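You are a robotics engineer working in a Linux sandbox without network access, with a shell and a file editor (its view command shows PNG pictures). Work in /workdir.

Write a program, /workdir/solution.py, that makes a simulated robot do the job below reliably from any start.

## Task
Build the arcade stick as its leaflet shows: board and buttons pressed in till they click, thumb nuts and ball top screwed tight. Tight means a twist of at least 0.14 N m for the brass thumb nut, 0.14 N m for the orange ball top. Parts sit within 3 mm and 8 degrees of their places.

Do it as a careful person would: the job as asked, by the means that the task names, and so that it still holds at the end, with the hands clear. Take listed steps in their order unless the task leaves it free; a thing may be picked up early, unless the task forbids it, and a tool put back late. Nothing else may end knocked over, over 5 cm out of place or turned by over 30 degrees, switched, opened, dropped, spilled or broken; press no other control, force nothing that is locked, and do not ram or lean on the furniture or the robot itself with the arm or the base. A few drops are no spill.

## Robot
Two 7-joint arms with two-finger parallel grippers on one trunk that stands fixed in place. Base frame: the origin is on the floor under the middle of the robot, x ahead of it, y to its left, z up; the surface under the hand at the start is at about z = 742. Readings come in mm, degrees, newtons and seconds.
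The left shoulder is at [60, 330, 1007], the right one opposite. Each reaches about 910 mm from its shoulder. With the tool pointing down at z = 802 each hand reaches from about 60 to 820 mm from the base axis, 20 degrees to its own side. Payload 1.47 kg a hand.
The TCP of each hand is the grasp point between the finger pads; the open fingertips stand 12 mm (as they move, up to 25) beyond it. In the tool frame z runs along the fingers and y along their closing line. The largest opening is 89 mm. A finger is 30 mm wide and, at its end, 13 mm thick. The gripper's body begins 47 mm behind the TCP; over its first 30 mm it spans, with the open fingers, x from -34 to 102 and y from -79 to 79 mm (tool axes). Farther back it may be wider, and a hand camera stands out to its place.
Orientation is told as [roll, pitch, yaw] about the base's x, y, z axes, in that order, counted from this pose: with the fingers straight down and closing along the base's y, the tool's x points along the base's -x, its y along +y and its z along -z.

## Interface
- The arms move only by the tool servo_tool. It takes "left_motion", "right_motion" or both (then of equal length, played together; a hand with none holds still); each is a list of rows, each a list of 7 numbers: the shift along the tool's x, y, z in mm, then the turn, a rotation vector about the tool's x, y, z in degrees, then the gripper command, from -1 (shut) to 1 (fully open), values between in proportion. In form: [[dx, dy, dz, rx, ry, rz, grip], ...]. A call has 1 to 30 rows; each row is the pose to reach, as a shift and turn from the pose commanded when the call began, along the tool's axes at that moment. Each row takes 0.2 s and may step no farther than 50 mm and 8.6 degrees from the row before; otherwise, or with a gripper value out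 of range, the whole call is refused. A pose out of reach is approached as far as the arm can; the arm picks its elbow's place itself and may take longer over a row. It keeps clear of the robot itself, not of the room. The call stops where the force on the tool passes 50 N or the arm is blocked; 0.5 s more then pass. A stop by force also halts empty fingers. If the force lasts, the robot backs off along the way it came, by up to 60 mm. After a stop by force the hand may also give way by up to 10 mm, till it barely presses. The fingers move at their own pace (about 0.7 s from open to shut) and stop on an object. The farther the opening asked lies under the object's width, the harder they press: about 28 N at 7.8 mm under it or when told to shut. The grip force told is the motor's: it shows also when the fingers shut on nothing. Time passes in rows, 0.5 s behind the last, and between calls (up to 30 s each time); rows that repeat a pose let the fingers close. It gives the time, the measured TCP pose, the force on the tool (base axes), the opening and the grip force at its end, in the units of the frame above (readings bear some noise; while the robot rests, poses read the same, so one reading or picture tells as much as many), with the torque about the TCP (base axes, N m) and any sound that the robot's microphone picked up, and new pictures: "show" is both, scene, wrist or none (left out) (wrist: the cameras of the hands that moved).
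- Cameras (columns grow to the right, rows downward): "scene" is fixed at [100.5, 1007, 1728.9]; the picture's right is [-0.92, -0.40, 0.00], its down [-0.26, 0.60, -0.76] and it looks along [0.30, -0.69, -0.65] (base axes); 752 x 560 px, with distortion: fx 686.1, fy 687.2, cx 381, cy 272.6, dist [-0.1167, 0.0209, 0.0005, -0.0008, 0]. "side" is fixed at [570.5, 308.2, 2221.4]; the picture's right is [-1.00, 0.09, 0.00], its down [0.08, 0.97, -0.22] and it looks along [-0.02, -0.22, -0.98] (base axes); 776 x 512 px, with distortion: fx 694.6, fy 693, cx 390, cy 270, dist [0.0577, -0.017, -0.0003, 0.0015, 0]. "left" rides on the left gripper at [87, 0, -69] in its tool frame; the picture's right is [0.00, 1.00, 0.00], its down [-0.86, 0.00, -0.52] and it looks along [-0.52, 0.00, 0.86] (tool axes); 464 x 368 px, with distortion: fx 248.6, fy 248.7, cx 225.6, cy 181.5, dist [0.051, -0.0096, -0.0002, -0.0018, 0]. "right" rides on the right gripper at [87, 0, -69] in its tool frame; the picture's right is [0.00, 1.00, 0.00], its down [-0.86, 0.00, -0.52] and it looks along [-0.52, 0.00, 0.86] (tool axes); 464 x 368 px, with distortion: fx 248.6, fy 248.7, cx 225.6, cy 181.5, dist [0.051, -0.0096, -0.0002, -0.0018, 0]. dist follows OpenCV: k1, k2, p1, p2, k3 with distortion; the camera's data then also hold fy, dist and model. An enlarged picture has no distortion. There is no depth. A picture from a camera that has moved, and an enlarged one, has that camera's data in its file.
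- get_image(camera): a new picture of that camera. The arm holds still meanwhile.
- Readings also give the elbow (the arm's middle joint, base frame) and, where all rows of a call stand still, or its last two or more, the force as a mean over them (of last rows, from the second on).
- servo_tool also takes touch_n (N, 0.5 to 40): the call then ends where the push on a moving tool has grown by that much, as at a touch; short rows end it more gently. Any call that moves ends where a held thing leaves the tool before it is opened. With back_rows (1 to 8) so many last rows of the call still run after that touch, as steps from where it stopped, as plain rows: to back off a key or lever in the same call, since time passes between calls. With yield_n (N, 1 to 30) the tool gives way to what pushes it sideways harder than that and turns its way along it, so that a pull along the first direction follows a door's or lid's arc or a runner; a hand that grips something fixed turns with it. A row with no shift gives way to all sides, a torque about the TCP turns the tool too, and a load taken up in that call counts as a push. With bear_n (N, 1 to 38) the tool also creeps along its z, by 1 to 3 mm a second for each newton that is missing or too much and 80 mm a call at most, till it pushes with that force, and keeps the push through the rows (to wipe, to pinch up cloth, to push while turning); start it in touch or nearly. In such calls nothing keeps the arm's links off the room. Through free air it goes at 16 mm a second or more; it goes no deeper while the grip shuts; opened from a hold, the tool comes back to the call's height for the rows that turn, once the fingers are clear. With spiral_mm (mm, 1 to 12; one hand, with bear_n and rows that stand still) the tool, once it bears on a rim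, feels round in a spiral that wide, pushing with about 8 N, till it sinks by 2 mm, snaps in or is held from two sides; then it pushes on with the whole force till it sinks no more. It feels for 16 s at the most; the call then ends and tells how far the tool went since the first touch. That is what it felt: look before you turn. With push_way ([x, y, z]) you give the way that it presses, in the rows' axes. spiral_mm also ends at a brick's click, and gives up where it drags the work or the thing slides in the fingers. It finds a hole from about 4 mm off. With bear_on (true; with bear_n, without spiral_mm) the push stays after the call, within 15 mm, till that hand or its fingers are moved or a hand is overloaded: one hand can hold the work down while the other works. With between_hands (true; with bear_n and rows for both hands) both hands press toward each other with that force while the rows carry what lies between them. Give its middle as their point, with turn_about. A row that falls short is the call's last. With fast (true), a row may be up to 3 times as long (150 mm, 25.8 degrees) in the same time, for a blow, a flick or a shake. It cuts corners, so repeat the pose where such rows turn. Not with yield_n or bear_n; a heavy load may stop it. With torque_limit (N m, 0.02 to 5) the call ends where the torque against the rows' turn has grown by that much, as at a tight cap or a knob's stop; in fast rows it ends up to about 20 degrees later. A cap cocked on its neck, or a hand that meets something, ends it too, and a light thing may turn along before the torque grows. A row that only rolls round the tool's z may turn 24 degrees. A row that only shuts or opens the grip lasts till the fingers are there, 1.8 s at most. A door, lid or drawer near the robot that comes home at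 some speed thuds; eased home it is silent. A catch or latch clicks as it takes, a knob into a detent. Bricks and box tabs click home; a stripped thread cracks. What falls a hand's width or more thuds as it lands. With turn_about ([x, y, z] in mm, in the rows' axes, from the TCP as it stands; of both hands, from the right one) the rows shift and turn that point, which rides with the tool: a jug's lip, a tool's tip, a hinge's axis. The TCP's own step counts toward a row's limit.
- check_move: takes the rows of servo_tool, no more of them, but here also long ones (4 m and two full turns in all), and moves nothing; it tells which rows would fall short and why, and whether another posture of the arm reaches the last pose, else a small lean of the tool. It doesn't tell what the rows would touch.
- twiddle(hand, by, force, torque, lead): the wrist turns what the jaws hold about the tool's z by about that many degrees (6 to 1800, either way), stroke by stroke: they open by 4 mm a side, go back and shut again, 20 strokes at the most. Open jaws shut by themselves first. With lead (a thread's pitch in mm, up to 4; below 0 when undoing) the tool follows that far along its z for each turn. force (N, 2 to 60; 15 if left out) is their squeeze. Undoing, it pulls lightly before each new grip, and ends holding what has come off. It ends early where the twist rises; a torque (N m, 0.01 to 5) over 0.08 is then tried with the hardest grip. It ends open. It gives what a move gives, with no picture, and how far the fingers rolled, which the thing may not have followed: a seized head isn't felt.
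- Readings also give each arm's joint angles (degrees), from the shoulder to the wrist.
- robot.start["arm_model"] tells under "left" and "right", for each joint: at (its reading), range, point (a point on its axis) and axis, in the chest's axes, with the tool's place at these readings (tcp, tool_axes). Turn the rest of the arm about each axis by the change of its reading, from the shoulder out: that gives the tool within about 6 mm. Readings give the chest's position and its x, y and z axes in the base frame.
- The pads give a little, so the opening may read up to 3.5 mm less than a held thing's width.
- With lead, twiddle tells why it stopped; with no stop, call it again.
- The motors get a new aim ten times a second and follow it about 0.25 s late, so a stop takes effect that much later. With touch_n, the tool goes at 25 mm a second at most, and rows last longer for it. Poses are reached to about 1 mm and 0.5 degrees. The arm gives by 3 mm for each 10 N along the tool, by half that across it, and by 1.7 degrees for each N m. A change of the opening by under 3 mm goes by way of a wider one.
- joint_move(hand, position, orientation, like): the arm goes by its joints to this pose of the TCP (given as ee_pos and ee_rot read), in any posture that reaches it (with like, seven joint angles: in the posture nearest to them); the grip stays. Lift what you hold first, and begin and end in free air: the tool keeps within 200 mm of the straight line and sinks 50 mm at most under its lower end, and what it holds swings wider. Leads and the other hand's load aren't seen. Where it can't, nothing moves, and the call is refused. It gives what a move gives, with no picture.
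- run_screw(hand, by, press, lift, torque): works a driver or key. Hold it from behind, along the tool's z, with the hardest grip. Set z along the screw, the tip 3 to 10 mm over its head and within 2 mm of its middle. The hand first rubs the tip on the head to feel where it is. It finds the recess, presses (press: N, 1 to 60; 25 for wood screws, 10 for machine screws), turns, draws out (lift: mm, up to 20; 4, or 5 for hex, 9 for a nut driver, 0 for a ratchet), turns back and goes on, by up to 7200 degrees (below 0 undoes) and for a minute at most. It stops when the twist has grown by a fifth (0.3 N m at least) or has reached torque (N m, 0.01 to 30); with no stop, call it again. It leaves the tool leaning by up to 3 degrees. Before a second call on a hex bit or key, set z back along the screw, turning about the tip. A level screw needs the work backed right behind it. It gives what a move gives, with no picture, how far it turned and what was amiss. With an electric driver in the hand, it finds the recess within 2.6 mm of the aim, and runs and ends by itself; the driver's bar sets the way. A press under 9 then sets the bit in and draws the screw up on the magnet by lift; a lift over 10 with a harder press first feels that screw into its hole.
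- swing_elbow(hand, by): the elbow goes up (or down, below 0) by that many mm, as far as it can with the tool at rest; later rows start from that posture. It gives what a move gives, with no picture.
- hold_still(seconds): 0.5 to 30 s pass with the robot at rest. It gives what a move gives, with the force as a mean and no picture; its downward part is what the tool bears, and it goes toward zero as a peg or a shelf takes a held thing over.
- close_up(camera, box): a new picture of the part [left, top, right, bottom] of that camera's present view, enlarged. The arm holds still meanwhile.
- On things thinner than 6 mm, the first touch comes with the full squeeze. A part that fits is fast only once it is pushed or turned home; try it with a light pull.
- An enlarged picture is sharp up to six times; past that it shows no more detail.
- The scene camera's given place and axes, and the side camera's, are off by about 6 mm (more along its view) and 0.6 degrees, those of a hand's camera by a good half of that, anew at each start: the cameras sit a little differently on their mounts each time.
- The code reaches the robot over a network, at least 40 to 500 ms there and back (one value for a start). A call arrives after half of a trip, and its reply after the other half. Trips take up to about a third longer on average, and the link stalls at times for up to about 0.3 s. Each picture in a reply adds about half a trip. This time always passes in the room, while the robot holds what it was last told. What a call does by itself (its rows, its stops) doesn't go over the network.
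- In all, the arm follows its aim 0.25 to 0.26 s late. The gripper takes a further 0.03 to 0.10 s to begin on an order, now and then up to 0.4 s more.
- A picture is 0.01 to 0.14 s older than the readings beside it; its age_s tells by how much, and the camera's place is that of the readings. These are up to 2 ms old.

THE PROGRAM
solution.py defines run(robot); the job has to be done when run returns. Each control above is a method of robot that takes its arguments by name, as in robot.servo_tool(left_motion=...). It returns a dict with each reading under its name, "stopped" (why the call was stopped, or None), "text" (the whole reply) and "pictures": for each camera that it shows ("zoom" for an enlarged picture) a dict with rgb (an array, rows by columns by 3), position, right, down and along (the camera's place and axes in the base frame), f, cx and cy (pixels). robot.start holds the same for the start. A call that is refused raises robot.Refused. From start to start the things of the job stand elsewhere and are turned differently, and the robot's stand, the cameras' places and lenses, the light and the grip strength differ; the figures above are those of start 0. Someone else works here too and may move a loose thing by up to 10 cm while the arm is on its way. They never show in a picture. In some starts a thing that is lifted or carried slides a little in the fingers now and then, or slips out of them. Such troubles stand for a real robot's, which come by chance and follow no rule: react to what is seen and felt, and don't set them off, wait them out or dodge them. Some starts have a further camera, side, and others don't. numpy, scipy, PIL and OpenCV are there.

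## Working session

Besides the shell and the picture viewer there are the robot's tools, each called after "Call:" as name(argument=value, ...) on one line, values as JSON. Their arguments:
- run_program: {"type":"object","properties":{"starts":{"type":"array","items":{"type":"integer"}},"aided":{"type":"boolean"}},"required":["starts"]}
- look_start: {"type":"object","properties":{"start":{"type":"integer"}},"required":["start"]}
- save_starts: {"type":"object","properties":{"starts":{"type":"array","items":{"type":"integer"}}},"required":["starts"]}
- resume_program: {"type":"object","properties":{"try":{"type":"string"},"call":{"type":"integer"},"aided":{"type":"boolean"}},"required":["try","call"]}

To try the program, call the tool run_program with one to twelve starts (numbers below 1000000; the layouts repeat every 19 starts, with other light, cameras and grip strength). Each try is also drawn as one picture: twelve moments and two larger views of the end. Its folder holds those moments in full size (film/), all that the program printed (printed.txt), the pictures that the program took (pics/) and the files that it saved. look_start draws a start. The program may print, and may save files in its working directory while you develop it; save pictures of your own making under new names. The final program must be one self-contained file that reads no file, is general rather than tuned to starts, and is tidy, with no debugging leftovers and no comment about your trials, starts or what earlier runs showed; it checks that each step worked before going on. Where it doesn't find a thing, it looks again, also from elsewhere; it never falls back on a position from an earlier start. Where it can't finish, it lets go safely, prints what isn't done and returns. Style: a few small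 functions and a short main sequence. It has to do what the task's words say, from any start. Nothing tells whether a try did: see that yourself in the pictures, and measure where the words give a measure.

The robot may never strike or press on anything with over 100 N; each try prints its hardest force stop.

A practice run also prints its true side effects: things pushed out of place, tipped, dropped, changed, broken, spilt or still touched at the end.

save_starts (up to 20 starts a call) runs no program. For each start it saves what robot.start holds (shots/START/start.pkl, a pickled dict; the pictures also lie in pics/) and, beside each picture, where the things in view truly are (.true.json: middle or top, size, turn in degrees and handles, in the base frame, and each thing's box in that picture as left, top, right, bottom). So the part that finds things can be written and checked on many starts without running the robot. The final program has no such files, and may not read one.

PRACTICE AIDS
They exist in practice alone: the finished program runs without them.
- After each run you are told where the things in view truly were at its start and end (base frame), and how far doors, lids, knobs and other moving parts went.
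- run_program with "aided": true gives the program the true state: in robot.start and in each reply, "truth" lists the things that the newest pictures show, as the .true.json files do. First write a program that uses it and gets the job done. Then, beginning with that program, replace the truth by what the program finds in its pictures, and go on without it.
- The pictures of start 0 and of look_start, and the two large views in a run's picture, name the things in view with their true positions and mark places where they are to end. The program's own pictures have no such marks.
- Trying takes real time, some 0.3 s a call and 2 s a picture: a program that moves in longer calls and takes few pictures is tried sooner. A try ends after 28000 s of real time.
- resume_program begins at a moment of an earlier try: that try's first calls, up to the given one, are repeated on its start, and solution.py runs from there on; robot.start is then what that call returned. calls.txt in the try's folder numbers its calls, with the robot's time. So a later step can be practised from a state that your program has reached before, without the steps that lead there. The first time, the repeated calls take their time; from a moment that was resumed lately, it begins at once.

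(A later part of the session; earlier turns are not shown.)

```bash
cd /workdir && ls && ls src && wc -l src/* && cat build.py
```

```text
M007.pkl
build.py
core.py
ctx.sh
dev.py
exp.py
exp014.py
exp016.py
geo.py
hooks.py
layouts.py
lib0.py
mock.py
mont.py
off.py
offl.py
pg.py
pics
runs
shapes.py
sheet.py
shots
sm.py
solution.py
src
src_017
src_018
src_019
st.py
start0
sub.py
t1.py
t10.py
t11.py
t2.py
t3.py
t4.py
t5.py
t6.py
t7.py
t8.py
t9.py
ti.py
tl.py
tw.py
v
var1.py
var2.py
var3.py
a_geometry.py
b_kit.py
c_pictures.py
d_bench.py
e_arms.py
f_job.py
  168 src/a_geometry.py
  119 src/b_kit.py
  204 src/c_pictures.py
  133 src/d_bench.py
  233 src/e_arms.py
  409 src/f_job.py
 1266 total
import glob,sys,pickle
s=''.join(open(f).read() for f in sorted(glob.glob('/workdir/src/*.py'))).rstrip('\n')+'\n'
if len(sys.argv)>1:
    L=[pickle.load(open(f'/workdir/shots/{k}/start.pkl','rb'))['left_ee_pos'] for k in range(19)]
    s+=open('/workdir/hooks.py').read()+f'LAYOUTS={L}\n'
    if sys.argv[1]!='-': s+=open(sys.argv[1]).read()
open('/workdir/solution.py','w').write(s)
```

```bash
cd /workdir && cat src/a_geometry.py src/b_kit.py src/c_pictures.py
```

```text
import re
from collections import Counter
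from contextlib import suppress
from dataclasses import dataclass, replace
from functools import cached_property
from itertools import combinations, product

import cv2
import numpy as np
from scipy.optimize import least_squares
from scipy.spatial.transform import Rotation

UP = np.array([0.0, 0.0, 1.0])
CAMERA, WRIST = (87, 0, -69), (0, 0, -247)      # in the tool's frame
inv = np.linalg.inv
norm = np.linalg.norm


# ---------------------------------------------------------------- geometry

def unit(v):
    return np.asarray(v, float) / norm(v)


def wrap(angle, period=360.0):
    return (angle + period / 2) % period - period / 2


def frame(origin=(0, 0, 0), turn=(0, 0, 0)):
    """A pose as a 4 x 4 matrix, from its origin and a rotation vector in degrees."""
    pose = np.eye(4)
    pose[:3, :3], pose[:3, 3] = Rotation.from_rotvec(np.array(turn, float), degrees=True).as_matrix(), origin
    return pose


def upright(origin, yaw=0.0):
    return frame(origin, yaw * UP)


def turn_of(pose):
    return Rotation.from_matrix(pose[:3, :3]).as_rotvec(degrees=True)


def yaw_of(pose):
    return np.degrees(np.arctan2(pose[1, 0], pose[0, 0]))


def heading_of(tool):
    return np.degrees(np.arctan2(-tool[0, 1], tool[1, 1]))


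def tilt_of(pose):
    return np.degrees(np.arccos(np.clip(pose[2, 2], -1, 1)))


def carry(pose, points):
    return np.asarray(points, float) @ pose[:3, :3].T + pose[:3, 3]


def nudged(pose, shift=(0, 0, 0), turn=(0, 0, 0)):
    """The pose shifted and turned about its own origin, both along the base's axes."""
    return frame(pose[:3, 3] + shift, turn) @ frame(turn=turn_of(pose))


def raised(pose, height):
    return nudged(pose, height * UP)


def centred(pose, point, place):
    """The pose shifted so that its own point comes to the place."""
    return nudged(pose, place - carry(pose, point))


def glide(start, poses, step):
    """Poses in small steps that lead through the given ones."""
    path = []
    for last, pose in zip([start, *poses], poses):
        shift, turn = (pose - last)[:3, 3], turn_of(pose @ inv(last))
        count = int(max(norm(shift) / step, norm(turn) / 8.2)) + 1
        path += [nudged(last, share * shift, share * turn) for share in np.arange(1, count + 1) / count]
    return path


def tool_pose(tcp, yaw=0.0, pitch=0.0, roll=0.0):
    turn = Rotation.from_euler("xyz", [roll, pitch, yaw], degrees=True).as_rotvec(degrees=True)
    return frame(tcp, turn) @ frame(turn=(0, 180, 0))


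def fingertip(opening):
    """How far the fingertips stand beyond the TCP."""
    return np.sqrt(55 ** 2 - (opening / 2 - 8.9) ** 2) - 30.0


# Edges are rows of a point and the edge's direction there.

def circle(centre, radius, count=24):
    a = (np.arange(count) + 0.5) * 2 * np.pi / count
    return np.c_[np.asarray(centre) + radius * np.c_[np.cos(a), np.sin(a), 0 * a], -np.sin(a), np.cos(a), 0 * a]


def line(start, end, step):
    way = np.subtract(end, start)
    count = max(1, int(norm(way) / step))
    return np.c_[start + np.outer((np.arange(count) + 0.5) / count, way), np.tile(unit(way), (count, 1))]


def polyline(corners, z, step):
    return np.vstack([line((*a, z), (*b, z), step) for a, b in zip(corners, corners[1:])])


def rectangle(x, y, width, depth, z, step):
    signs = [(-1, -1), (1, -1), (1, 1), (-1, 1), (-1, -1)]
    return polyline([(x + a * width / 2, y + b * depth / 2) for a, b in signs], z, step)


def placed(pose, edges):
    return np.c_[carry(pose, edges[:, :3]), edges[:, 3:] @ pose[:3, :3].T]


class Shape:
    """Cylinders (x, y, radius, bottom, top), boxes (x, y, width, depth, bottom, top), spheres and drawn edges."""

    def __init__(self, cylinders=(), boxes=(), spheres=(), marks=(), step=2.0):
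        self.cylinders, self.boxes, self.spheres, self.step = cylinders, boxes, spheres, step
        self.fixed = list(marks)
        for x, y, radius, *levels in cylinders:
            self.fixed += [circle((x, y, z), radius, max(10, int(6.3 * radius / step))) for z in levels]
        for *plan, bottom, top in boxes:
            self.fixed += [rectangle(*plan, z, step) for z in (bottom, top)]

    def contains(self, points, margin=0.0):
        x, y, z = np.moveaxis(points, -1, 0)
        inside = np.zeros(x.shape, bool)
        for cx, cy, radius, bottom, top in self.cylinders:
            inside |= (np.hypot(x - cx, y - cy) < radius + margin) & (z > bottom - margin) & (z < top + margin)
        for cx, cy, width, depth, bottom, top in self.boxes:
            inside |= ((abs(x - cx) < width / 2 + margin) & (abs(y - cy) < depth / 2 + margin)
                       & (z > bottom - margin) & (z < top + margin))
        for height, radius in self.spheres:
            inside |= np.hypot(np.hypot(x, y), z - height) < radius + margin
        return inside

    def hides(self, points, eye, depths=np.geomspace(0.4, 90, 36)):
        way = (eye - points) / norm(eye - points, axis=1, keepdims=True)
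        return self.contains(points[:, None] + way[:, None] * depths[:, None], -0.1).any(1)

    def outline(self, eye):
        """The edges that are seen from the eye."""
        edges = list(self.fixed)
        for x, y, radius, bottom, top in self.cylinders:
            bearing = np.arctan2(eye[1] - y, eye[0] - x)
            spread = np.arccos(radius / max(radius, np.hypot(eye[0] - x, eye[1] - y)))
            for a in (bearing - spread, bearing + spread):
                at = (x + radius * np.cos(a), y + radius * np.sin(a))
                edges.append(line((*at, bottom), (*at, top), self.step))
        for height, radius in self.spheres:
            way = eye - height * UP
            share = radius / norm(way)
            facing = frame(height * UP, Rotation.align_vectors([way], [UP])[0].as_rotvec(degrees=True))
            edges.append(placed(facing, circle((0, 0, radius * share), radius * np.sqrt(1 - share ** 2), 60)))
        edges = np.vstack(edges)
        return edges[~self.hides(edges[:, :3], eye)]

    def hull(self, pose):
        """Points that span the shape."""
        return carry(pose, np.vstack([*self.fixed, self.outline(carry(inv(pose), pose[:3, 3] + 900 * UP))])[:, :3])


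# ---------------------------------------------------------------- the kit, in mm above each part's underside

TABLE = 742.0
TRAY, STAND, RIM, LID = 8.0, 20.0, 50.0, 53.0
HOLES = {"red": [(-10, 5), (-10, -33)], "yellow": [(26, 19), (26, -19)], "green": [(62, 19), (62, -19)],
         "blue": [(98, 13), (98, -25)], "white": [(-30, 58), (6, 58)]}
STUDS = [(-118, 68), (-118, -68), (118, 68), (118, -68)]
SHAFT, POSTS = (-80, -4), (40, 8)
STRIPE = np.array([(-130, -48.8), (-44.1, -48.8), (-23.3, -64.8), (130, -64.8)])
STRIPE_SIDE = np.array([(0, 4.2), (2.6, 4.2), (2.6, 4.2), (0, 4.2)])
SIGNS = [(a, b) for a in (-1, 1) for b in (-1, 1)]
ANY_TURN = range(0, 360, 15)

# Hue in degrees, saturation and brightness, each from and to.
COLOURS = {"red": [-15, 10, 0.45, 1, 30, 999], "orange": [10, 35, 0.55, 1, 30, 999],
           "yellow": [36, 66, 0.25, 1, 30, 999], "green": [110, 170, 0.35, 1, 30, 999],
           "blue": [205, 240, 0.45, 1, 30, 999], "white": [-99, 360, 0, 0.14, 90, 999],
           "black": [-99, 360, 0, 1, 0, 105], "mat": [170, 206, 0.12, 0.45, 50, 999],
           "wood": [25, 62, 0.22, 0.62, 70, 999], "stripe": [8, 30, 0.22, 1, 130, 999],
           "brass": [34, 70, 0.1, 0.9, 40, 999]}


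@dataclass(eq=False)
class Part:
    name: str
    shape: Shape
    height: float
    radius: float
    spots: dict = None             # for each of its colours, points that show it
    period: float = 0.0            # the turn after which it looks the same; 0 for round parts
    levels: tuple = (0.0, TRAY)    # heights above the bench at which it may stand
    tumbles: bool = False
    match: float = 0.4             # the least share of its edges that a close picture must show
    grips: tuple = ()              # the closing line's turn, and the part's width along it
    band: float = 0.0              # the height at which the pads take it
    bite: float = 0.0              # how far the fingertips reach past that
    turns: tuple = ANY_TURN        # in which it fits its place
    depths: tuple = ()             # heights above its place at which it meets it, is caught, and is let go
    crown: float = 0.0             # the height at which it is pressed till it clicks
    lead: float = 0.0              # of its thread

    @property
    def middle(self):
        return self.height / 2 * UP


def button(colour, bore):
    shape = Shape(cylinders=[(0, 0, bore - 0.45, 1, 25), (0, 0, bore + 1.6, 25, 27.5), (0, 0, bore - 2.6, 27.5, 31.7)])
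    return Part(colour + " button", shape, 32, bore + 1.6, {colour: circle(24 * UP, bore - 7, 8)}, tumbles=True,
                match=0.5, grips=[(0, 2 * bore + 3.2)], band=26, bite=6, depths=(24.5, 22.5, 14.5), crown=32.8)


CASE = Part("case", Shape(
    cylinders=[(POSTS[0] + 26 * a, POSTS[1] + 14 * b, 3.9, 8, 14) for a, b in SIGNS],
    boxes=[(128.5 * s, 0, 3, 160, 0, RIM) for s in (-1, 1)] + [(0, 78.5 * s, 260, 3, 0, RIM) for s in (-1, 1)]
    + [(*stud, 18, 18, 8, RIM) for stud in STUDS] + [(SHAFT[0] + 30 * s, SHAFT[1], 3.2, 63, 8, 18) for s in (-1, 1)]
    + [(SHAFT[0], SHAFT[1] + 30 * s, 63, 3.2, 8, 18) for s in (-1, 1)], step=4),
    66, 150, {"black": rectangle(*SHAFT, 60, 60, 13, 15)}, period=360, levels=(0,), match=0.35)
CASE_ROOM = Shape(boxes=[(0, 0, 260, 160, 0, 120)])
PANEL = Part("top panel", Shape(
    marks=[circle((*hole, 3), 12 if colour == "white" else 15) for colour in HOLES for hole in HOLES[colour]]
    + [circle((*stud, 3), 3, 8) for stud in STUDS] + [circle((*SHAFT, 3), 12), circle((*SHAFT, 3), 29, 60)]
    + [polyline(STRIPE + s * STRIPE_SIDE, 3, 3) for s in (-1, 1)] + [rectangle(0, 0, 260, 160, 3, 8)]),
    3, 150, {"stripe": polyline(STRIPE, 3, 10)}, period=360,
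    levels=(STAND, RIM, RIM + 14, 0), bite=3, turns=[0], depths=(24, 3, -1))
LEVER = Part("lever unit", Shape(
    cylinders=[(0, 0, 4.4, 42, 72), (0, 0, 3, 72, 81)], boxes=[(0, 0, 55.2, 55.2, 0, 21), (0, 0, 55.8, 55.8, 41, 42)],
    marks=[circle((21 * a, 21 * b, 42), 2.5, 12) for a, b in SIGNS], step=3),
    82, 40, {}, period=90, tumbles=True, grips=[(0, 56)], band=41, bite=16, turns=[0, 180], depths=(11, 3, -2))
BOARD = Part("board", Shape(
    boxes=[(0, 0, 62, 37.6, 0, 1.6), (0, -15.2, 52, 6, 1.6, 8.6), (0, 14, 12.5, 9.4, 1.6, 9.1)],
    marks=[circle((26 * s, 14, 1.6), 2, 12) for s in (-1, 1)]),
    9, 36, {"green": rectangle(0, 3, 48, 12, 1.6, 8)}, period=360, levels=(STAND, TRAY, 0),
    grips=[(0, 37.6), (90, 62), (180, 37.6), (270, 62)], band=1, bite=4, turns=[0], depths=(6, 3, -2), crown=2)
NUT = Part("thumb nut", Shape(
    cylinders=[(0, 0, 6.5, 0, 3), (0, 0, 10.75, 3, 12)], marks=[circle(12 * UP, 2.8, 16), circle(0 * UP, 3.6, 16)],
    step=1.2), 12, 11, {"brass": circle(9 * UP, 6, 8)}, tumbles=True, match=0.6, grips=[(0, 21.5)], band=8.5,
    bite=5, depths=(13, 8, 3), lead=0.8)
BUTTONS = {colour: button(colour, 12 if colour == "white" else 15) for colour in HOLES}
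SLEEVE = Part("sleeve", Shape(
    cylinders=[(0, 0, 6.25, 0, 29.4)], marks=[circle(z * UP, 4.75) for z in (0, 29.4)], step=1.5),
    29.4, 6.25, {"orange": line(2 * UP, 22 * UP, 3)}, tumbles=True, grips=[(0, 12.5)], band=20, bite=7,
    depths=(40, 20, 2))
WASHER = Part("dust washer", Shape(cylinders=[(0, 0, 18.9, 0, 2)], marks=[circle(z * UP, 7) for z in (0, 2)]),
              2, 19, {"black": circle(UP, 13, 12)}, levels=(STAND, TRAY, 0), grips=[(0, 37.8)], band=1, bite=3,
              depths=(36, 15, 3))
BALL = Part("ball top", Shape(spheres=[(16.0, 17.4)]), 33.4, 17.4, {"orange": circle(16 * UP, 10, 8)},
            grips=[(0, 34.8)], band=16, bite=8, depths=(9, 6, 2), lead=1.0)

# The leaflet's steps: each part and its place in the case's frame.
STEPS = [(LEVER, (*SHAFT, 7)), (BOARD, (*POSTS, 13.5)), (PANEL, (0, 0, RIM)), *[(NUT, (*stud, LID)) for stud in STUDS],
         *[(BUTTONS[colour], (*hole, 28.5)) for colour in HOLES for hole in HOLES[colour]],
         (SLEEVE, (*SHAFT, 49)), (WASHER, (*SHAFT, LID)), (BALL, (*SHAFT, 80.3))]
CROSSWISE = [upright((20, 0, RIM), turn) for turn in (-90, 90)]


def lid_with(steps):
    """The panel, with all that stands out of it after these steps."""
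    cylinders = [(x + place[0], y + place[1], radius, max(bottom + place[2], LID) - RIM, top + place[2] - RIM)
                 for part, place in steps for x, y, radius, bottom, top in part.shape.cylinders if top + place[2] > LID]
    return replace(PANEL, shape=Shape(cylinders, marks=PANEL.shape.fixed, step=3))


def levelled(part, pose):
    return centred(upright(0 * UP, yaw_of(pose)), part.middle, carry(pose, part.middle))


def resting(part, levels, tilts):
    """Poses over the origin in which the part may rest."""
    poses = []
    for tilt in tilts:
        period = 360 if tilt % 180 else part.period
        for yaw in np.arange(0, period, min(30, 350 / part.radius)) if period else [0]:
            pose = centred(upright(0 * UP, yaw) @ frame(turn=(tilt, 0, 0)), part.middle, part.middle)
            lowest = part.shape.hull(pose)[:, 2].min() if tilt else 0
            poses += [raised(pose, level - lowest) for level in levels]
    return poses


# ---------------------------------------------------------------- pictures

def white_balance(rgb):
    """Gains for red, green and blue that give the bench's mat the same colour in each camera."""
    pixels = rgb.reshape(-1, 3).astype(float)
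    red, green, blue = pixels.T + 8
    mat = pixels[(blue > 1.04 * red) & (blue < 1.6 * red) & (green > 1.06 * red) & (green > 90)]
    gains = (146, 172, 183) / np.median(mat, axis=0) if len(mat) else np.ones(3)
    return np.float32(gains / gains.min())


def edge_images(image):
    """For four directions, how strong an edge the image has along it, up to 255."""
    dx, dy = cv2.Sobel(image, cv2.CV_32F, 1, 0), cv2.Sobel(image, cv2.CV_32F, 0, 1)
    across = np.sqrt([cv2.transform(d * d, np.ones((1, 3))) for d in (dy, 0.7 * (dy - dx), dx, 0.7 * (dy + dx))])
    return np.clip((across - 0.6 * across[[2, 3, 0, 1]]) * 2.8, 0, 255)


def direction_of(x, y):
    return np.int32(np.round(np.degrees(np.arctan2(y, x)) / 45) % 4)


class View:
    """An undistorted picture from a hand's camera."""

    def __init__(self, picture, arm):
        self.rgb, self.f = np.uint8(picture["rgb"]), picture["f"]
        self.centre = np.array([picture["cx"], picture["cy"]]) - 0.5
        self.arm, self.tool, self.opening = arm, arm.pose, arm.opening

    @property
    def camera(self):
        return self.tool @ self.arm.mount

    @property
    def eye(self):
        return self.camera[:3, 3]

    def project(self, points):
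        local = carry(inv(self.camera), points)
        return self.centre + self.f * local[..., :2] / np.maximum(local[..., 2:], 1)

    def sample(self, image, points):
        return cv2.remap(image, np.float32(self.project(points[None, :, :3])), None, cv2.INTER_NEAREST)[0]

    @cached_property
    def clear(self):
        """1 where the picture isn't hidden by the fingers."""
        mask, tip = np.zeros(self.rgb.shape[:2], np.uint8), fingertip(self.opening)
        mask[3:-3, 3:-3] = 1
        for side in (-1, 1):
            for near, far, back, front in [(-1, 7, 40, -1), (-1, 15, 40, 8), (-6, 30, 90, 34)]:
                corners = [(x, side * (self.opening / 2 + y), tip - z)
                           for x in (-16, 16) for y in (near, far) for z in (back, front)]
                cv2.fillConvexPoly(mask, cv2.convexHull(np.int32(self.project(carry(self.tool, corners)))), 0)
        return mask

    def coloured(self, colour):
        """255 where the picture has the colour."""
        hsv = cv2.cvtColor(cv2.GaussianBlur(np.minimum(self.rgb * self.arm.gains, 255), None, 0.7), cv2.COLOR_RGB2HSV)
        hsv[..., 0] -= 360 * (hsv[..., 0] > 300)
        return cv2.inRange(hsv, *np.reshape(COLOURS[colour], (3, 2)).T.astype(float))

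    def outline(self, shape, pose, floor=0.0):
        """The shape's edges above the floor that this picture shows, in the shape's own frame."""
        edges = shape.outline(carry(inv(pose), self.eye))
        points = carry(pose, edges[:, :3])
        floor = min(floor, points[:, 2].max(initial=0) - 2.5)
        return edges[(self.sample(self.clear, points) > 0) & (points[:, 2] > floor)]

    def support(self, edges, shifts, blur):
        """How well the picture shows the edges after each shift, seen with the blur in mm."""
        zoom = min(1, norm(edges[:, :3].mean(0) - self.eye) / self.f / blur)
        strength = edge_images(cv2.resize(self.rgb, None, fx=zoom, fy=zoom, interpolation=cv2.INTER_AREA))
        at, middle = self.project(edges[:, :3]), edges[:, :3].mean(0)
        ways = direction_of(*(self.project(edges[:, :3] + edges[:, 3:]) - at).T)
        pixels = np.float32((at + (self.project(middle + shifts) - self.project(middle))[:, None] + 0.5) * zoom - 0.5)
        return sum(cv2.remap(strength[way], pixels[:, ways == way], None, cv2.INTER_LINEAR).sum(1) for way in set(ways)) / len(ways)

    def find_edges(self, edges, reach):
        """For each edge point: the nearest sharp change of colour across it, within the reach in mm.

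        Gives its pixel, the normal, whether there is one, and the pixels in a mm."""
        scale = self.f / norm(edges[:, :3].mean(0) - self.eye)
        reach, at = max(2, round(reach * scale)), self.project(edges[:, :3])
        along = self.project(edges[:, :3] + 0.1 * edges[:, 3:]) - at
        along /= norm(along, axis=1, keepdims=True) + 1e-9
        normal, steps = along[:, ::-1] * [1, -1], np.arange(-reach - 1, reach + 1.01, 0.5)
        grid, image = at[:, None] + steps[:, None] * normal[:, None], np.float32(self.rgb)
        lines = [cv2.remap(image, np.float32(grid + side * along[:, None]), None, cv2.INTER_LINEAR,
                           borderMode=cv2.BORDER_REPLICATE) for side in (-1, 0, 1)]
        profile = sum(lines) / 3
        slope, steps = norm(profile[:, 2:] - profile[:, :-2], axis=2), steps[1:-1]
        slope = np.sqrt(np.maximum(0, slope ** 2 - (0.7 * norm(lines[2] - lines[0], axis=2)[:, 1:-1]) ** 2))
        best = (np.sqrt(slope) * np.exp(-0.4 * (steps / reach) ** 2))[:, 1:-1].argmax(1) + 1
        before, peak, after = (slope[np.arange(len(best)), best + k] for k in (-1, 0, 1))
        offset = steps[best] + 0.25 * np.clip((before - after) / np.minimum(before - 2 * peak + after, -1e-6), -2, 2)
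        good = (peak > 5) & (peak >= before) & (peak >= after)
        return at + offset[:, None] * normal, normal, good, np.full(len(at), scale)


def fit_step(model, x, reach, stiffness):
    """Moves x so that the edges of model(x), a list of (view, edges), come onto the pictures' edges."""
    found = [view.find_edges(edges, reach) for view, edges in model(x)]
    pixels, normal, good, scale = map(np.concatenate, zip(*found))

    def misses(x):
        return ((np.vstack([view.project(edges[:, :3]) for view, edges in model(x)]) - pixels) * normal).sum(1)

    miss = misses(x)
    slope = np.array([misses(x + 0.01 * e) - miss for e in np.eye(len(x))]).T / 0.01
    step, spring, reach = 0 * x, np.diag(stiffness), np.maximum(2, reach * scale)
    for width in np.geomspace(reach, np.maximum(0.5, reach / 5), 6):
        weighted = slope.T * good / (1 + ((miss + slope @ step) / width) ** 2)
        step = -np.linalg.solve(weighted @ slope + spring, weighted @ miss + spring @ x)
    return x + step, np.mean(good & (abs(miss + slope @ step) < np.maximum(1.2, 0.4 * scale)))


LEVEL = np.array([0.3, 0.3, 1e6, 1e6, 1e6, 0.3])
FREE = np.array([0.3, 0.3, 0.3, 0.05, 0.05, 0.05])


def best_shift(views, part, guess, floor, reach=8):
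    """The guess shifted to where the views show most of the part's edges, and a score for that."""
    steps = np.linspace(-reach, reach, 19)
    shifts, score = np.array(list(product(steps, steps, steps if len(views) > 1 else [0]))), np.zeros(1)
    for view in views:
        edges = placed(guess, view.outline(part.shape, guess, floor))
        if len(edges):
            score = score + view.support(edges[::len(edges) // 120 + 1], shifts, reach / 10)
    return nudged(guess, shifts[score.argmax()] * score.any()), score.max()


def fit_pose(views, part, guess, stiffness, reach=1.5, floor=0.0):
    """The pose near the guess at which the part matches the views, and the share of its edges that match."""
    def pose_at(x):
        return centred(nudged(guess, turn=x[3:]), part.middle, carry(guess, part.middle) + x[:3])

    x, quality = np.zeros(6), 0.0
    for reach in np.geomspace(reach, 0.7, 6):
        seen = [(view, view.outline(part.shape, pose_at(x), floor)) for view in views]
        seen = [(view, edges) for view, edges in seen if len(edges) > 10]
        if not seen:
            return guess, 0.0
        x, quality = fit_step(lambda x: [(view, placed(pose_at(x), edges)) for view, edges in seen], x, reach, stiffness)
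    return pose_at(x), quality


def track(view, part, guess, stiffness=LEVEL):
    return fit_pose([view], part, best_shift([view], part, guess, 0)[0], stiffness)


def best_fit(views, part, guesses, floor):
    """The best fit from the likeliest of the guesses. Only an upright part can reach below the floor."""
    fits, shifted = [], sorted((best_shift(views, part, pose, floor) for pose in guesses), key=lambda pair: -pair[1])
    for start, reach in product([guesses[0]] + [pose for pose, _ in shifted[:4]], (1.5, 4)):
        pose, quality = fit_pose(views, part, start, FREE, reach, floor)
        possible = tilt_of(pose) < 45 or part.shape.hull(pose)[:, 2].min() > floor - 3
        fits.append((pose, quality * possible * (1 if tilt_of(pose) < 8 else 0.95)))
    return max(fits, key=lambda fit: fit[1])


def identify(views, part, guess, floor):
    """The part's pose near the guess, however it lies, and the share of its edges that match."""
    def in_place(poses):
        return [centred(pose, part.middle, carry(guess, part.middle)) for pose in poses]

    twins = [guess @ frame(turn=(180, 0, 0))] if part.tumbles else [guess @ frame(turn=180 * UP)] if part is BOARD else []
    pose, quality = best_fit(views, part, in_place([guess, *twins]), floor)
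    if part.tumbles and quality < part.match + 0.12:
        pose, quality = best_fit(views, part, in_place([pose, *resting(part, [0], (0, 40, 90, 180))]), floor)
    if tilt_of(pose) < 8:
        pose = levelled(part, pose)
        pose[2, 3] = next((TABLE + z for z in part.levels if abs(TABLE + z - pose[2, 3]) < 2), pose[2, 3])
        pose = fit_pose(views, part, pose, LEVEL, 1, floor)[0]
    for colour, spots in part.spots.items():
        share = np.mean([view.sample(view.coloured(colour), placed(pose, spots)) for view in views]) / 255
        quality *= min(1, share / 0.25)
    return pose, quality


def fit_mount(views, panel, spots):
    """Fits a camera's place on its hand to views of spots on the panel. Gives the panel's pose, and the match."""
    arm, mount = views[0].arm, views[0].arm.mount
    shown = [view.project(carry(best_shift([view], PANEL, panel, 0, 24)[0], spot)) for view, spot in zip(views, spots)]

    def pose_at(x):
        arm.mount = mount @ frame(x[3:6], x[6:])
        return nudged(panel, (*x[:2], 0), x[2] * UP)

    def misses(x):
        points = carry(pose_at(x), spots)
        offsets = [(view.project(point) - pixel) * 80 / view.f for view, point, pixel in zip(views, points, shown)]
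        return np.r_[np.ravel(offsets), x / (30, 30, 1, 12, 12, 12, 0.3, 0.3, 0.3)]

    x = least_squares(misses, np.zeros(9), loss="soft_l1").x
    for reach in (6, 5, 4, 3, 2, 1.5, 1, 0.5, 0.3):
        pose = pose_at(x)
        seen = [(view, view.outline(PANEL.shape, pose)) for view in views]
        x, quality = fit_step(lambda x: [(view, placed(pose_at(x), edges)) for view, edges in seen if len(edges)],
                              x, reach, np.r_[[0.1] * 6, [10] * 3])
    return pose_at(x * (quality > 0.6)), quality
```

```bash
cd /workdir && cat src/d_bench.py src/e_arms.py
```

```text
# ---------------------------------------------------------------- the map of the bench

CELL, BORDER = 2.0, 80
GRID = np.stack(np.mgrid[160:900:CELL, -640:580:CELL, TABLE:TABLE + 1], -1)[:, :, 0]
ROWS, COLUMNS = SIZE = GRID.shape[:2]


def cell_of(points):
    cells = np.round((np.asarray(points)[..., :2] - GRID[0, 0, :2]) / CELL).astype(int)
    return tuple(np.moveaxis(np.clip(cells, 0, np.subtract(SIZE, 1)), -1, 0))


@dataclass(eq=False)
class Match:
    """A place where a part may be."""
    part: Part
    pose: np.ndarray
    score: float

    @cached_property
    def middle(self):
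        return carry(self.pose, self.part.middle)

    def is_near(self, point, distance=14):
        return norm((self.middle - point)[:2]) < distance


class Scan:
    """Views of the bench that overlap. What they agree on at some level is at that level."""

    def __init__(self, views):
        self.views, self.layers = views, {}
        self.steepness = [np.uint8(255 * ((view.eye[2] - TABLE) / norm(GRID - view.eye, axis=2)) ** 3) for view in views]

    def slices(self, images, z):
        """The images as they fall on the level z, each with a mask of the cells that it shows."""
        corners = np.float32([(-20, -20), (-20, 20), (20, -20), (20, 20)])
        for view, image in zip(self.views, images):
            cells = corners + np.float32(cell_of(view.eye)[::-1])
            pixels = view.project(np.c_[GRID[0, 0, :2] + CELL * cells[:, ::-1], [TABLE + z] * 4])
            warp = cv2.getPerspectiveTransform(np.float32(pixels), cells)
            yield [np.float32(cv2.warpPerspective(layer, warp, SIZE[::-1])) for layer in (image, view.clear)]

    def layer(self, colour, z):
        """In what share of the views each cell has the colour or, without one, an edge in each of four directions."""
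        if (colour, z) not in self.layers:
            total, count, images = 0, 30, [view.coloured(colour) if colour else view.rgb for view in self.views]
            for (image, seen), weight in zip(self.slices(images, z), self.steepness):
                if not colour:
                    image, seen = edge_images(image), cv2.erode(seen, None)
                total, count = total + seen * weight * image, count + seen * weight
            self.layers[colour, z] = [np.pad(share, BORDER) for share in np.uint8(total / count).reshape(-1, *SIZE)]
        return self.layers[colour, z]

    def support(self, edges, colour=None):
        """How well the views show the edges, or the colour along them, when they are shifted to each cell."""
        total = np.zeros(SIZE, np.uint16)
        ways = direction_of(edges[:, 4], edges[:, 3]) * (not colour)
        for row, column, level, way in np.int32(np.c_[np.round(edges[:, :3] / (CELL, CELL, 4)), ways]):
            total += self.layer(colour, 4 * level)[way][BORDER + row:, BORDER + column:][:ROWS, :COLUMNS]
        return total / np.float32(255 * len(edges))

    def search(self, part, poses, count):
        """The best matches of the part in any of the poses, with their scores."""
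        best, which, found = np.zeros(SIZE, np.float32), np.zeros(SIZE, int), []
        for k, pose in enumerate(poses):
            edges = placed(pose, part.shape.outline(carry(inv(pose), 500 * UP)))
            edges = edges[abs(edges[:, 5]) < 0.8]
            score = self.support(edges[::len(edges) // 80 + 1]) * (1 if tilt_of(pose) < 1 else 0.8)
            for colour, spots in part.spots.items():
                score *= self.support(placed(pose, spots), colour)
            which[score > best], best = k, np.maximum(best, score)
        for _ in range(count):
            cell = np.unravel_index(best.argmax(), SIZE)
            found.append((nudged(poses[which[cell]], GRID[cell]), best[cell]))
            best[norm(GRID - GRID[cell], axis=2) < part.radius + 12] = 0
        return found

    def heights(self):
        """Over each cell, the lowest level through which the bare mat or the tray is seen."""
        heights = np.full(SIZE, 300, np.float32)
        mat, wood = ([cv2.morphologyEx(view.coloured(colour), cv2.MORPH_OPEN, np.ones((size, size))) for view in self.views]
                     for colour, size in [("mat", 3), ("wood", 7)])
        for z in (230, 180, 140, 110, 90, 70, 55, 42, 32, 24, 16, TRAY, 0):
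            bare = map(np.maximum, mat, wood) if z else mat
            heights[sum(seen * image for image, seen in self.slices(bare, z)) > 400] = z
        before_edge = np.cumsum(heights < 30, axis=0) == 0
        return np.where(before_edge & (GRID[..., 0] < 330), heights.clip(max=30), heights)


def footprint(part, pose, margin):
    mask = np.ones(SIZE, np.uint8)
    cv2.fillConvexPoly(mask, cv2.convexHull(np.int32(cell_of(part.shape.hull(pose))[::-1]).T.copy()), 0)
    return CELL * cv2.distanceTransform(mask, cv2.DIST_L2, 5) <= margin


def hand_points(opening):
    """Points on the outside of the fingers, the gripper, its camera and the wrist, in the tool's frame."""
    tip, y = fingertip(opening), opening / 2
    half = [(x, y + out, tip - back) for x in np.arange(-15, 16, 5) for out, back in [(0, 0), (6, 0), (13, 10), (28, 34)]]
    half += [(x, y, -47) for x in (-34, 0, 34) for y in (0, 40, 79)] + [(x, 25, -47) for x in (70, 102)]
    half += [(x, y, z) for x, y in [(-50, 0), (-35, 35), (0, 50), (35, 35)] for z in (-120, -180, -240)]
    return np.vstack([half, np.multiply(half, (1, -1, 1))])


@dataclass
class Bench:
    """How high things stand over each cell of the bench."""
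    heights: np.ndarray

    def stamp(self, part, pose):
        self.heights[footprint(part, pose, 4)] = pose[2, 3] - TABLE + part.height

    def clear(self, part, pose):
        cells, level = footprint(part, pose, 6), part.shape.hull(pose)[:, 2].min() - TABLE
        self.heights[cells] = np.minimum(self.heights[cells], max(0, round(level) - 6))

    def bareness(self, point, radius):
        """The share of a circle round the point on which nothing stands."""
        return np.mean(self.heights[cell_of(circle(point, radius))] <= 16)

    def crowding(self, tools, opening, target):
        """For each pose of the tool, how much of what stands on the bench would be in its way or hide the target."""
        openings = np.broadcast_to(opening, len(tools))
        points = np.array([carry(tool, hand_points(width)) for tool, width in zip(tools, openings)])
        sight = np.array([np.linspace(target, carry(tool, CAMERA), 28)[3:] for tool in tools])
        cost = 6.0 * (TABLE + self.heights[cell_of(sight)] > sight[..., 2]).sum(1)
        for size, weight in [(3, 1.0), (9, 0.15)]:
            tops = cv2.dilate(self.heights, np.ones((size, size)))[cell_of(points)]
            cost += weight * np.clip(TABLE + tops + size - points[..., 2], 0, 25).sum(1, where=tops > 0)
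        return cost


# ---------------------------------------------------------------- the arms

TRAVEL = TABLE + 150       # the hands cross the bench at this height,
FRONT = 530                # and no farther out than this, since tall things stand at its back
TWIST = 0.2


class Setback(Exception):
    """Something didn't work, and may be tried again."""


class NotThere(Setback):
    """A close look didn't show the part."""


class Rig:
    """The robot, with its latest readings and whether it has heard a part click home."""

    def __init__(self, robot):
        self.robot, self.reply, self.clicked = robot, robot.start, False

    def call(self, control, **arguments):
        self.reply = self.ask(control, **arguments)
        return self.reply

    def ask(self, control, **arguments):
        try:
            reply = getattr(self.robot, control)(**arguments)
        except self.robot.Refused as refusal:
            raise Setback(f"{control} was refused: {refusal}")
        self.clicked |= bool(re.search("heard.*(snap|click)", reply["text"]))
        return reply


class Arm:
    def __init__(self, rig, name):
        start = rig.robot.start
        self.rig, self.name, self.side, self.grip = rig, name, 1 if name == "left" else -1, 1.0
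        self.shoulder = np.add(start["chest position"], start["arm_model"][name]["point"][0])
        self.rest = self.wound(self.shoulder + (290, self.side * 190, 0), 70)
        self.lens = lens = start["pictures"][name]
        camera = frame(lens["position"])
        camera[:3, :3] = np.array([lens["right"], lens["down"], lens["along"]]).T
        self.mount, self.gains = inv(self.pose) @ nudged(camera), white_balance(lens["rgb"])

    def read(self, key):
        return np.array(self.rig.reply[f"{self.name}_{key}"], float)

    @property
    def pose(self):
        return tool_pose(self.read("ee_pos"), *self.read("ee_rot")[::-1])

    @property
    def opening(self):
        return float(self.read("opening"))

    @property
    def is_twisted(self):
        return any(abs(self.read("joint angles")[[0, 2, 4]]) > (120, 80, 50))

    @property
    def is_parked(self):
        return self.is_at(self.rest) and all(abs(self.read("joint angles")[[2, 4]]) < 25)

    def is_at(self, pose):
        return norm((self.pose - pose)[:3, 3]) < 6 and norm(turn_of(inv(pose) @ self.pose)) < 3

    # Planning

    def bearing(self, point):
        x, y, _ = point - self.shoulder
        return np.degrees(np.arctan2(y, x))

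    def winding(self, tool):
        """How far the wrist is wound in this pose, from 0 to 360 degrees. It can't turn through 0."""
        return self.side * (heading_of(tool) - self.bearing(carry(tool, WRIST))) % 360

    def wound(self, tcp, winding):
        return tool_pose(tcp, self.bearing(tcp) + self.side * winding)

    def strain(self, tool):
        """A cost that grows as the pose, or the one over it, nears the arm's limits."""
        wrist = carry(tool, WRIST) + max(0, TRAVEL - tool[2, 3]) * UP - self.shoulder
        along, winding = wrist @ tool[:3, 2], self.winding(tool)
        stretch = np.hypot(np.sqrt(wrist @ wrist - along ** 2) - 76, along)
        beyond = np.array([(stretch - 600) / 35, (55 - winding) / 25, (winding - 270) / 42,
                           (280 - norm(wrist[:2])) / 100, (190 - wrist[0]) / 80]).clip(0)
        return np.inf if beyond.max() > 1.6 else 20 * beyond @ beyond + abs(winding - 100) / 40

    def route(self, start, goal):
        """Up, back to the front of the bench, across the way round that the wrist allows, out and down."""
        tops = [raised(pose, max(0, TRAVEL - pose[2, 3])) for pose in (start, goal)]
        ends = [nudged(top, (min(0, FRONT - top[0, 3]), 0, 0)) for top in tops]
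        windings = [self.winding(start), self.winding(goal)]
        if np.allclose(start, self.pose):
            joint = 180 + self.read("joint angles")[6]
            windings[0] = joint + wrap(windings[0] - joint)
        turn = self.side * (windings[1] - windings[0]) + self.bearing(carry(goal, WRIST)) - self.bearing(carry(start, WRIST))
        lean = turn_of(inv(nudged(start, turn=turn * UP)) @ goal)
        across = [nudged(ends[0], share * (ends[1] - ends[0])[:3, 3], share * turn * UP) @ frame(turn=share * lean)
                  for share in (0, 1 / 3, 2 / 3, 1)]
        return [tops[0], *across, tops[1], goal]

    def motion(self, poses):
        """The poses as rows, with turns that run on past half a circle."""
        rows, turn, back = [], 0, inv(self.pose)
        for pose in poses:
            short = turn_of(back @ pose)
            turn = min(short, short * (1 - 360 / (norm(short) + 1e-9)), key=lambda way: norm(way - turn))
            rows.append(np.r_[(back @ pose)[:3, 3], turn, self.grip].tolist())
        return {self.name + "_motion": rows}

    def can_visit(self, goals, may_unwind):
        """Whether the hand gets to the goals in turn, if need be after the arm has taken another posture."""
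        poses = sum((self.route(a, b) for a, b in zip([self.pose, *goals], goals)), [])
        text = self.rig.ask("check_move", **self.motion(poses))["text"]
        if may_unwind and "another posture" in text and not self.is_parked:
            self.park()
            return self.can_visit(goals, False)
        return "every row is in reach" in text

    # Moving

    def play(self, poses, **options):
        return self.rig.call("servo_tool", **self.motion(poses), **options)["stopped"]

    def move(self, *poses, step=45.0, **options):
        """Moves through the poses; gives the reason if it was stopped."""
        while poses:
            path = glide(self.pose, poses, step)
            path, poses = path[:20], path[20:]
            stopped = self.play(path if poses else path + path[-1:], **options)
            if stopped:
                return stopped

    def travel(self, goal, **options):
        *across, goal = self.route(self.pose, goal)
        stopped = self.move(*across, *glide(across[-1], [goal], 20), **options)
        stopped = stopped or (not self.is_at(goal) and self.move(goal, touch_n=10))
        if stopped or not self.is_at(goal):
            raise Setback(f"the {self.name} hand didn't get there: {stopped or 'out of reach'}")

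    def park(self):
        """Goes out of the way, in an unwound posture."""
        if not self.is_at(self.rest):
            self.move(*self.route(self.pose, self.rest))
        if not self.is_at(self.rest):
            self.move(raised(self.pose, self.rest[2, 3] - self.pose[2, 3]))
        if not self.is_parked:
            self.rig.call("joint_move", hand=self.name, position=self.rest[:3, 3].tolist(),
                          orientation=[0, 0, heading_of(self.rest)], like=[10 * self.side - 30, -25, 0, 135, 0, 70, -110])

    def settle(self, pose, tolerance):
        """Comes down onto the pose in short steps, each of which takes out some of the last one's sideways error."""
        for k in range(4, -1, -1):
            aim = nudged(pose, 0.6 * k * UP + (k < 4) * 0.3 * (self.pose - pose)[:3, 3] * (1, 1, 0))
            if self.move(aim, step=12, touch_n=8) or norm((self.pose - pose)[:2, 3]) < tolerance:
                break

    def lower(self, pose, force):
        """Goes straight down to the pose's height, or till it touches; gives how far above that it ends."""
        self.move(raised(self.pose, pose[2, 3] - self.pose[2, 3]), step=3, touch_n=force)
        return self.pose[2, 3] - pose[2, 3]

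    def bear(self, force, **options):
        self.play([self.pose] * 6, bear_n=force, **options)

    def feel_in(self, pose, slack):
        """Lowers what it holds to the pose, feeling round if it catches; tells whether it came within the slack."""
        if all(self.lower(pose, force) > slack and self.opening > 3 for force in (5, 12)):
            self.bear(8, spiral_mm=3, push_way=(-UP @ self.pose[:3, :3]).tolist())
        return self.pose[2, 3] - pose[2, 3] <= slack

    # The fingers

    def set_opening(self, width):
        self.grip = float(np.clip(2 * width / 88.8 - 1, -1, 1))

    def work_fingers(self, width):
        self.set_opening(width)
        self.play([self.pose])

    def let_go(self):
        self.work_fingers(self.opening + 10)
        self.move(raised(self.pose, 25), step=8)

    def twiddle(self, by, **options):
        """Turns what is in the jaws; tells whether the twist rose as high as it should."""
        text = self.rig.call("twiddle", hand=self.name, by=by, **options)["text"]
        slipped = re.search(r"strokes slip, at about ([\d.]*\d) N m", text)
        return "rose to the torque" in text or bool(slipped) and float(slipped[1]) > 0.9 * TWIST

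    def tighten(self, lead):
        """Screws down what is in the jaws; tells whether it came tight twice running."""
        options = dict(force=20, lead=lead, torque=TWIST)
        return any(self.twiddle(1440, **options) and self.twiddle(180, **options) for _ in range(4))

    # The camera

    def facing(self, point, distance, yaw, pitch=0.0):
        """The tool's pose from which its camera has the point in the middle of the picture."""
        return centred(tool_pose(point, yaw, pitch), carry(self.mount, distance * UP), point)

    def look(self, point=None, radius=np.inf):
        """A picture of the whole view, or of the given radius round the point."""
        lens, size = self.lens, np.array(self.lens["rgb"].shape[1::-1])
        local = UP if point is None else carry(inv(self.pose @ self.mount), point)
        flat = local[:2] / local[2]
        middle = (lens["f"] * flat * (1 + lens["dist"][0] * flat @ flat) + [lens["cx"], lens["cy"]]) / size
        half = np.clip(lens["f"] * radius / local[2] / size[1], 1 / 12, 1 / 2)
        middle = np.clip(middle, half, 1 - half)
        box = np.round(np.r_[(middle - half) * size, (middle + half) * size]).astype(int).tolist()
        return View(self.rig.ask("close_up", camera=self.name, box=box)["pictures"]["zoom"], self)

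    def look_at(self, part, pose):
        return self.look(carry(pose, part.middle), max(part.radius, part.height / 2) + 14)

    def calibrate(self, panel):
        """Looks at the panel from many sides to learn how the camera sits on the hand; gives the panel's pose."""
        views, spots = [], [(0, 0, 3)] * 2 + [(-50, -15, 3)] * 3 + [(20, -20, 3), (0, 0, 3)]
        stands = [(320, 60, 0, 130, 80), (320, 60, 0, 130, -80), (175, 60, 0, 55, 0), (250, 140, 15, 85, 0),
                  (175, 230, 0, 55, 0), (175, 230, 0, 55, 0), (300, 230, 0, 130, -60)]
        for point, (distance, winding, pitch, radius, aside) in zip(carry(panel, spots), stands):
            bearing = self.bearing(point)
            aim = carry(upright(point, bearing), (0, aside, 0))
            self.move(*self.route(self.pose, self.facing(aim, distance, bearing + self.side * winding, pitch)))
            views.append(self.look(point, radius))
        panel, quality = fit_mount(views, panel, spots)
        if quality <= 0.6:
            raise Setback(f"the {self.name} camera doesn't see the panel where it was")
        return panel
```

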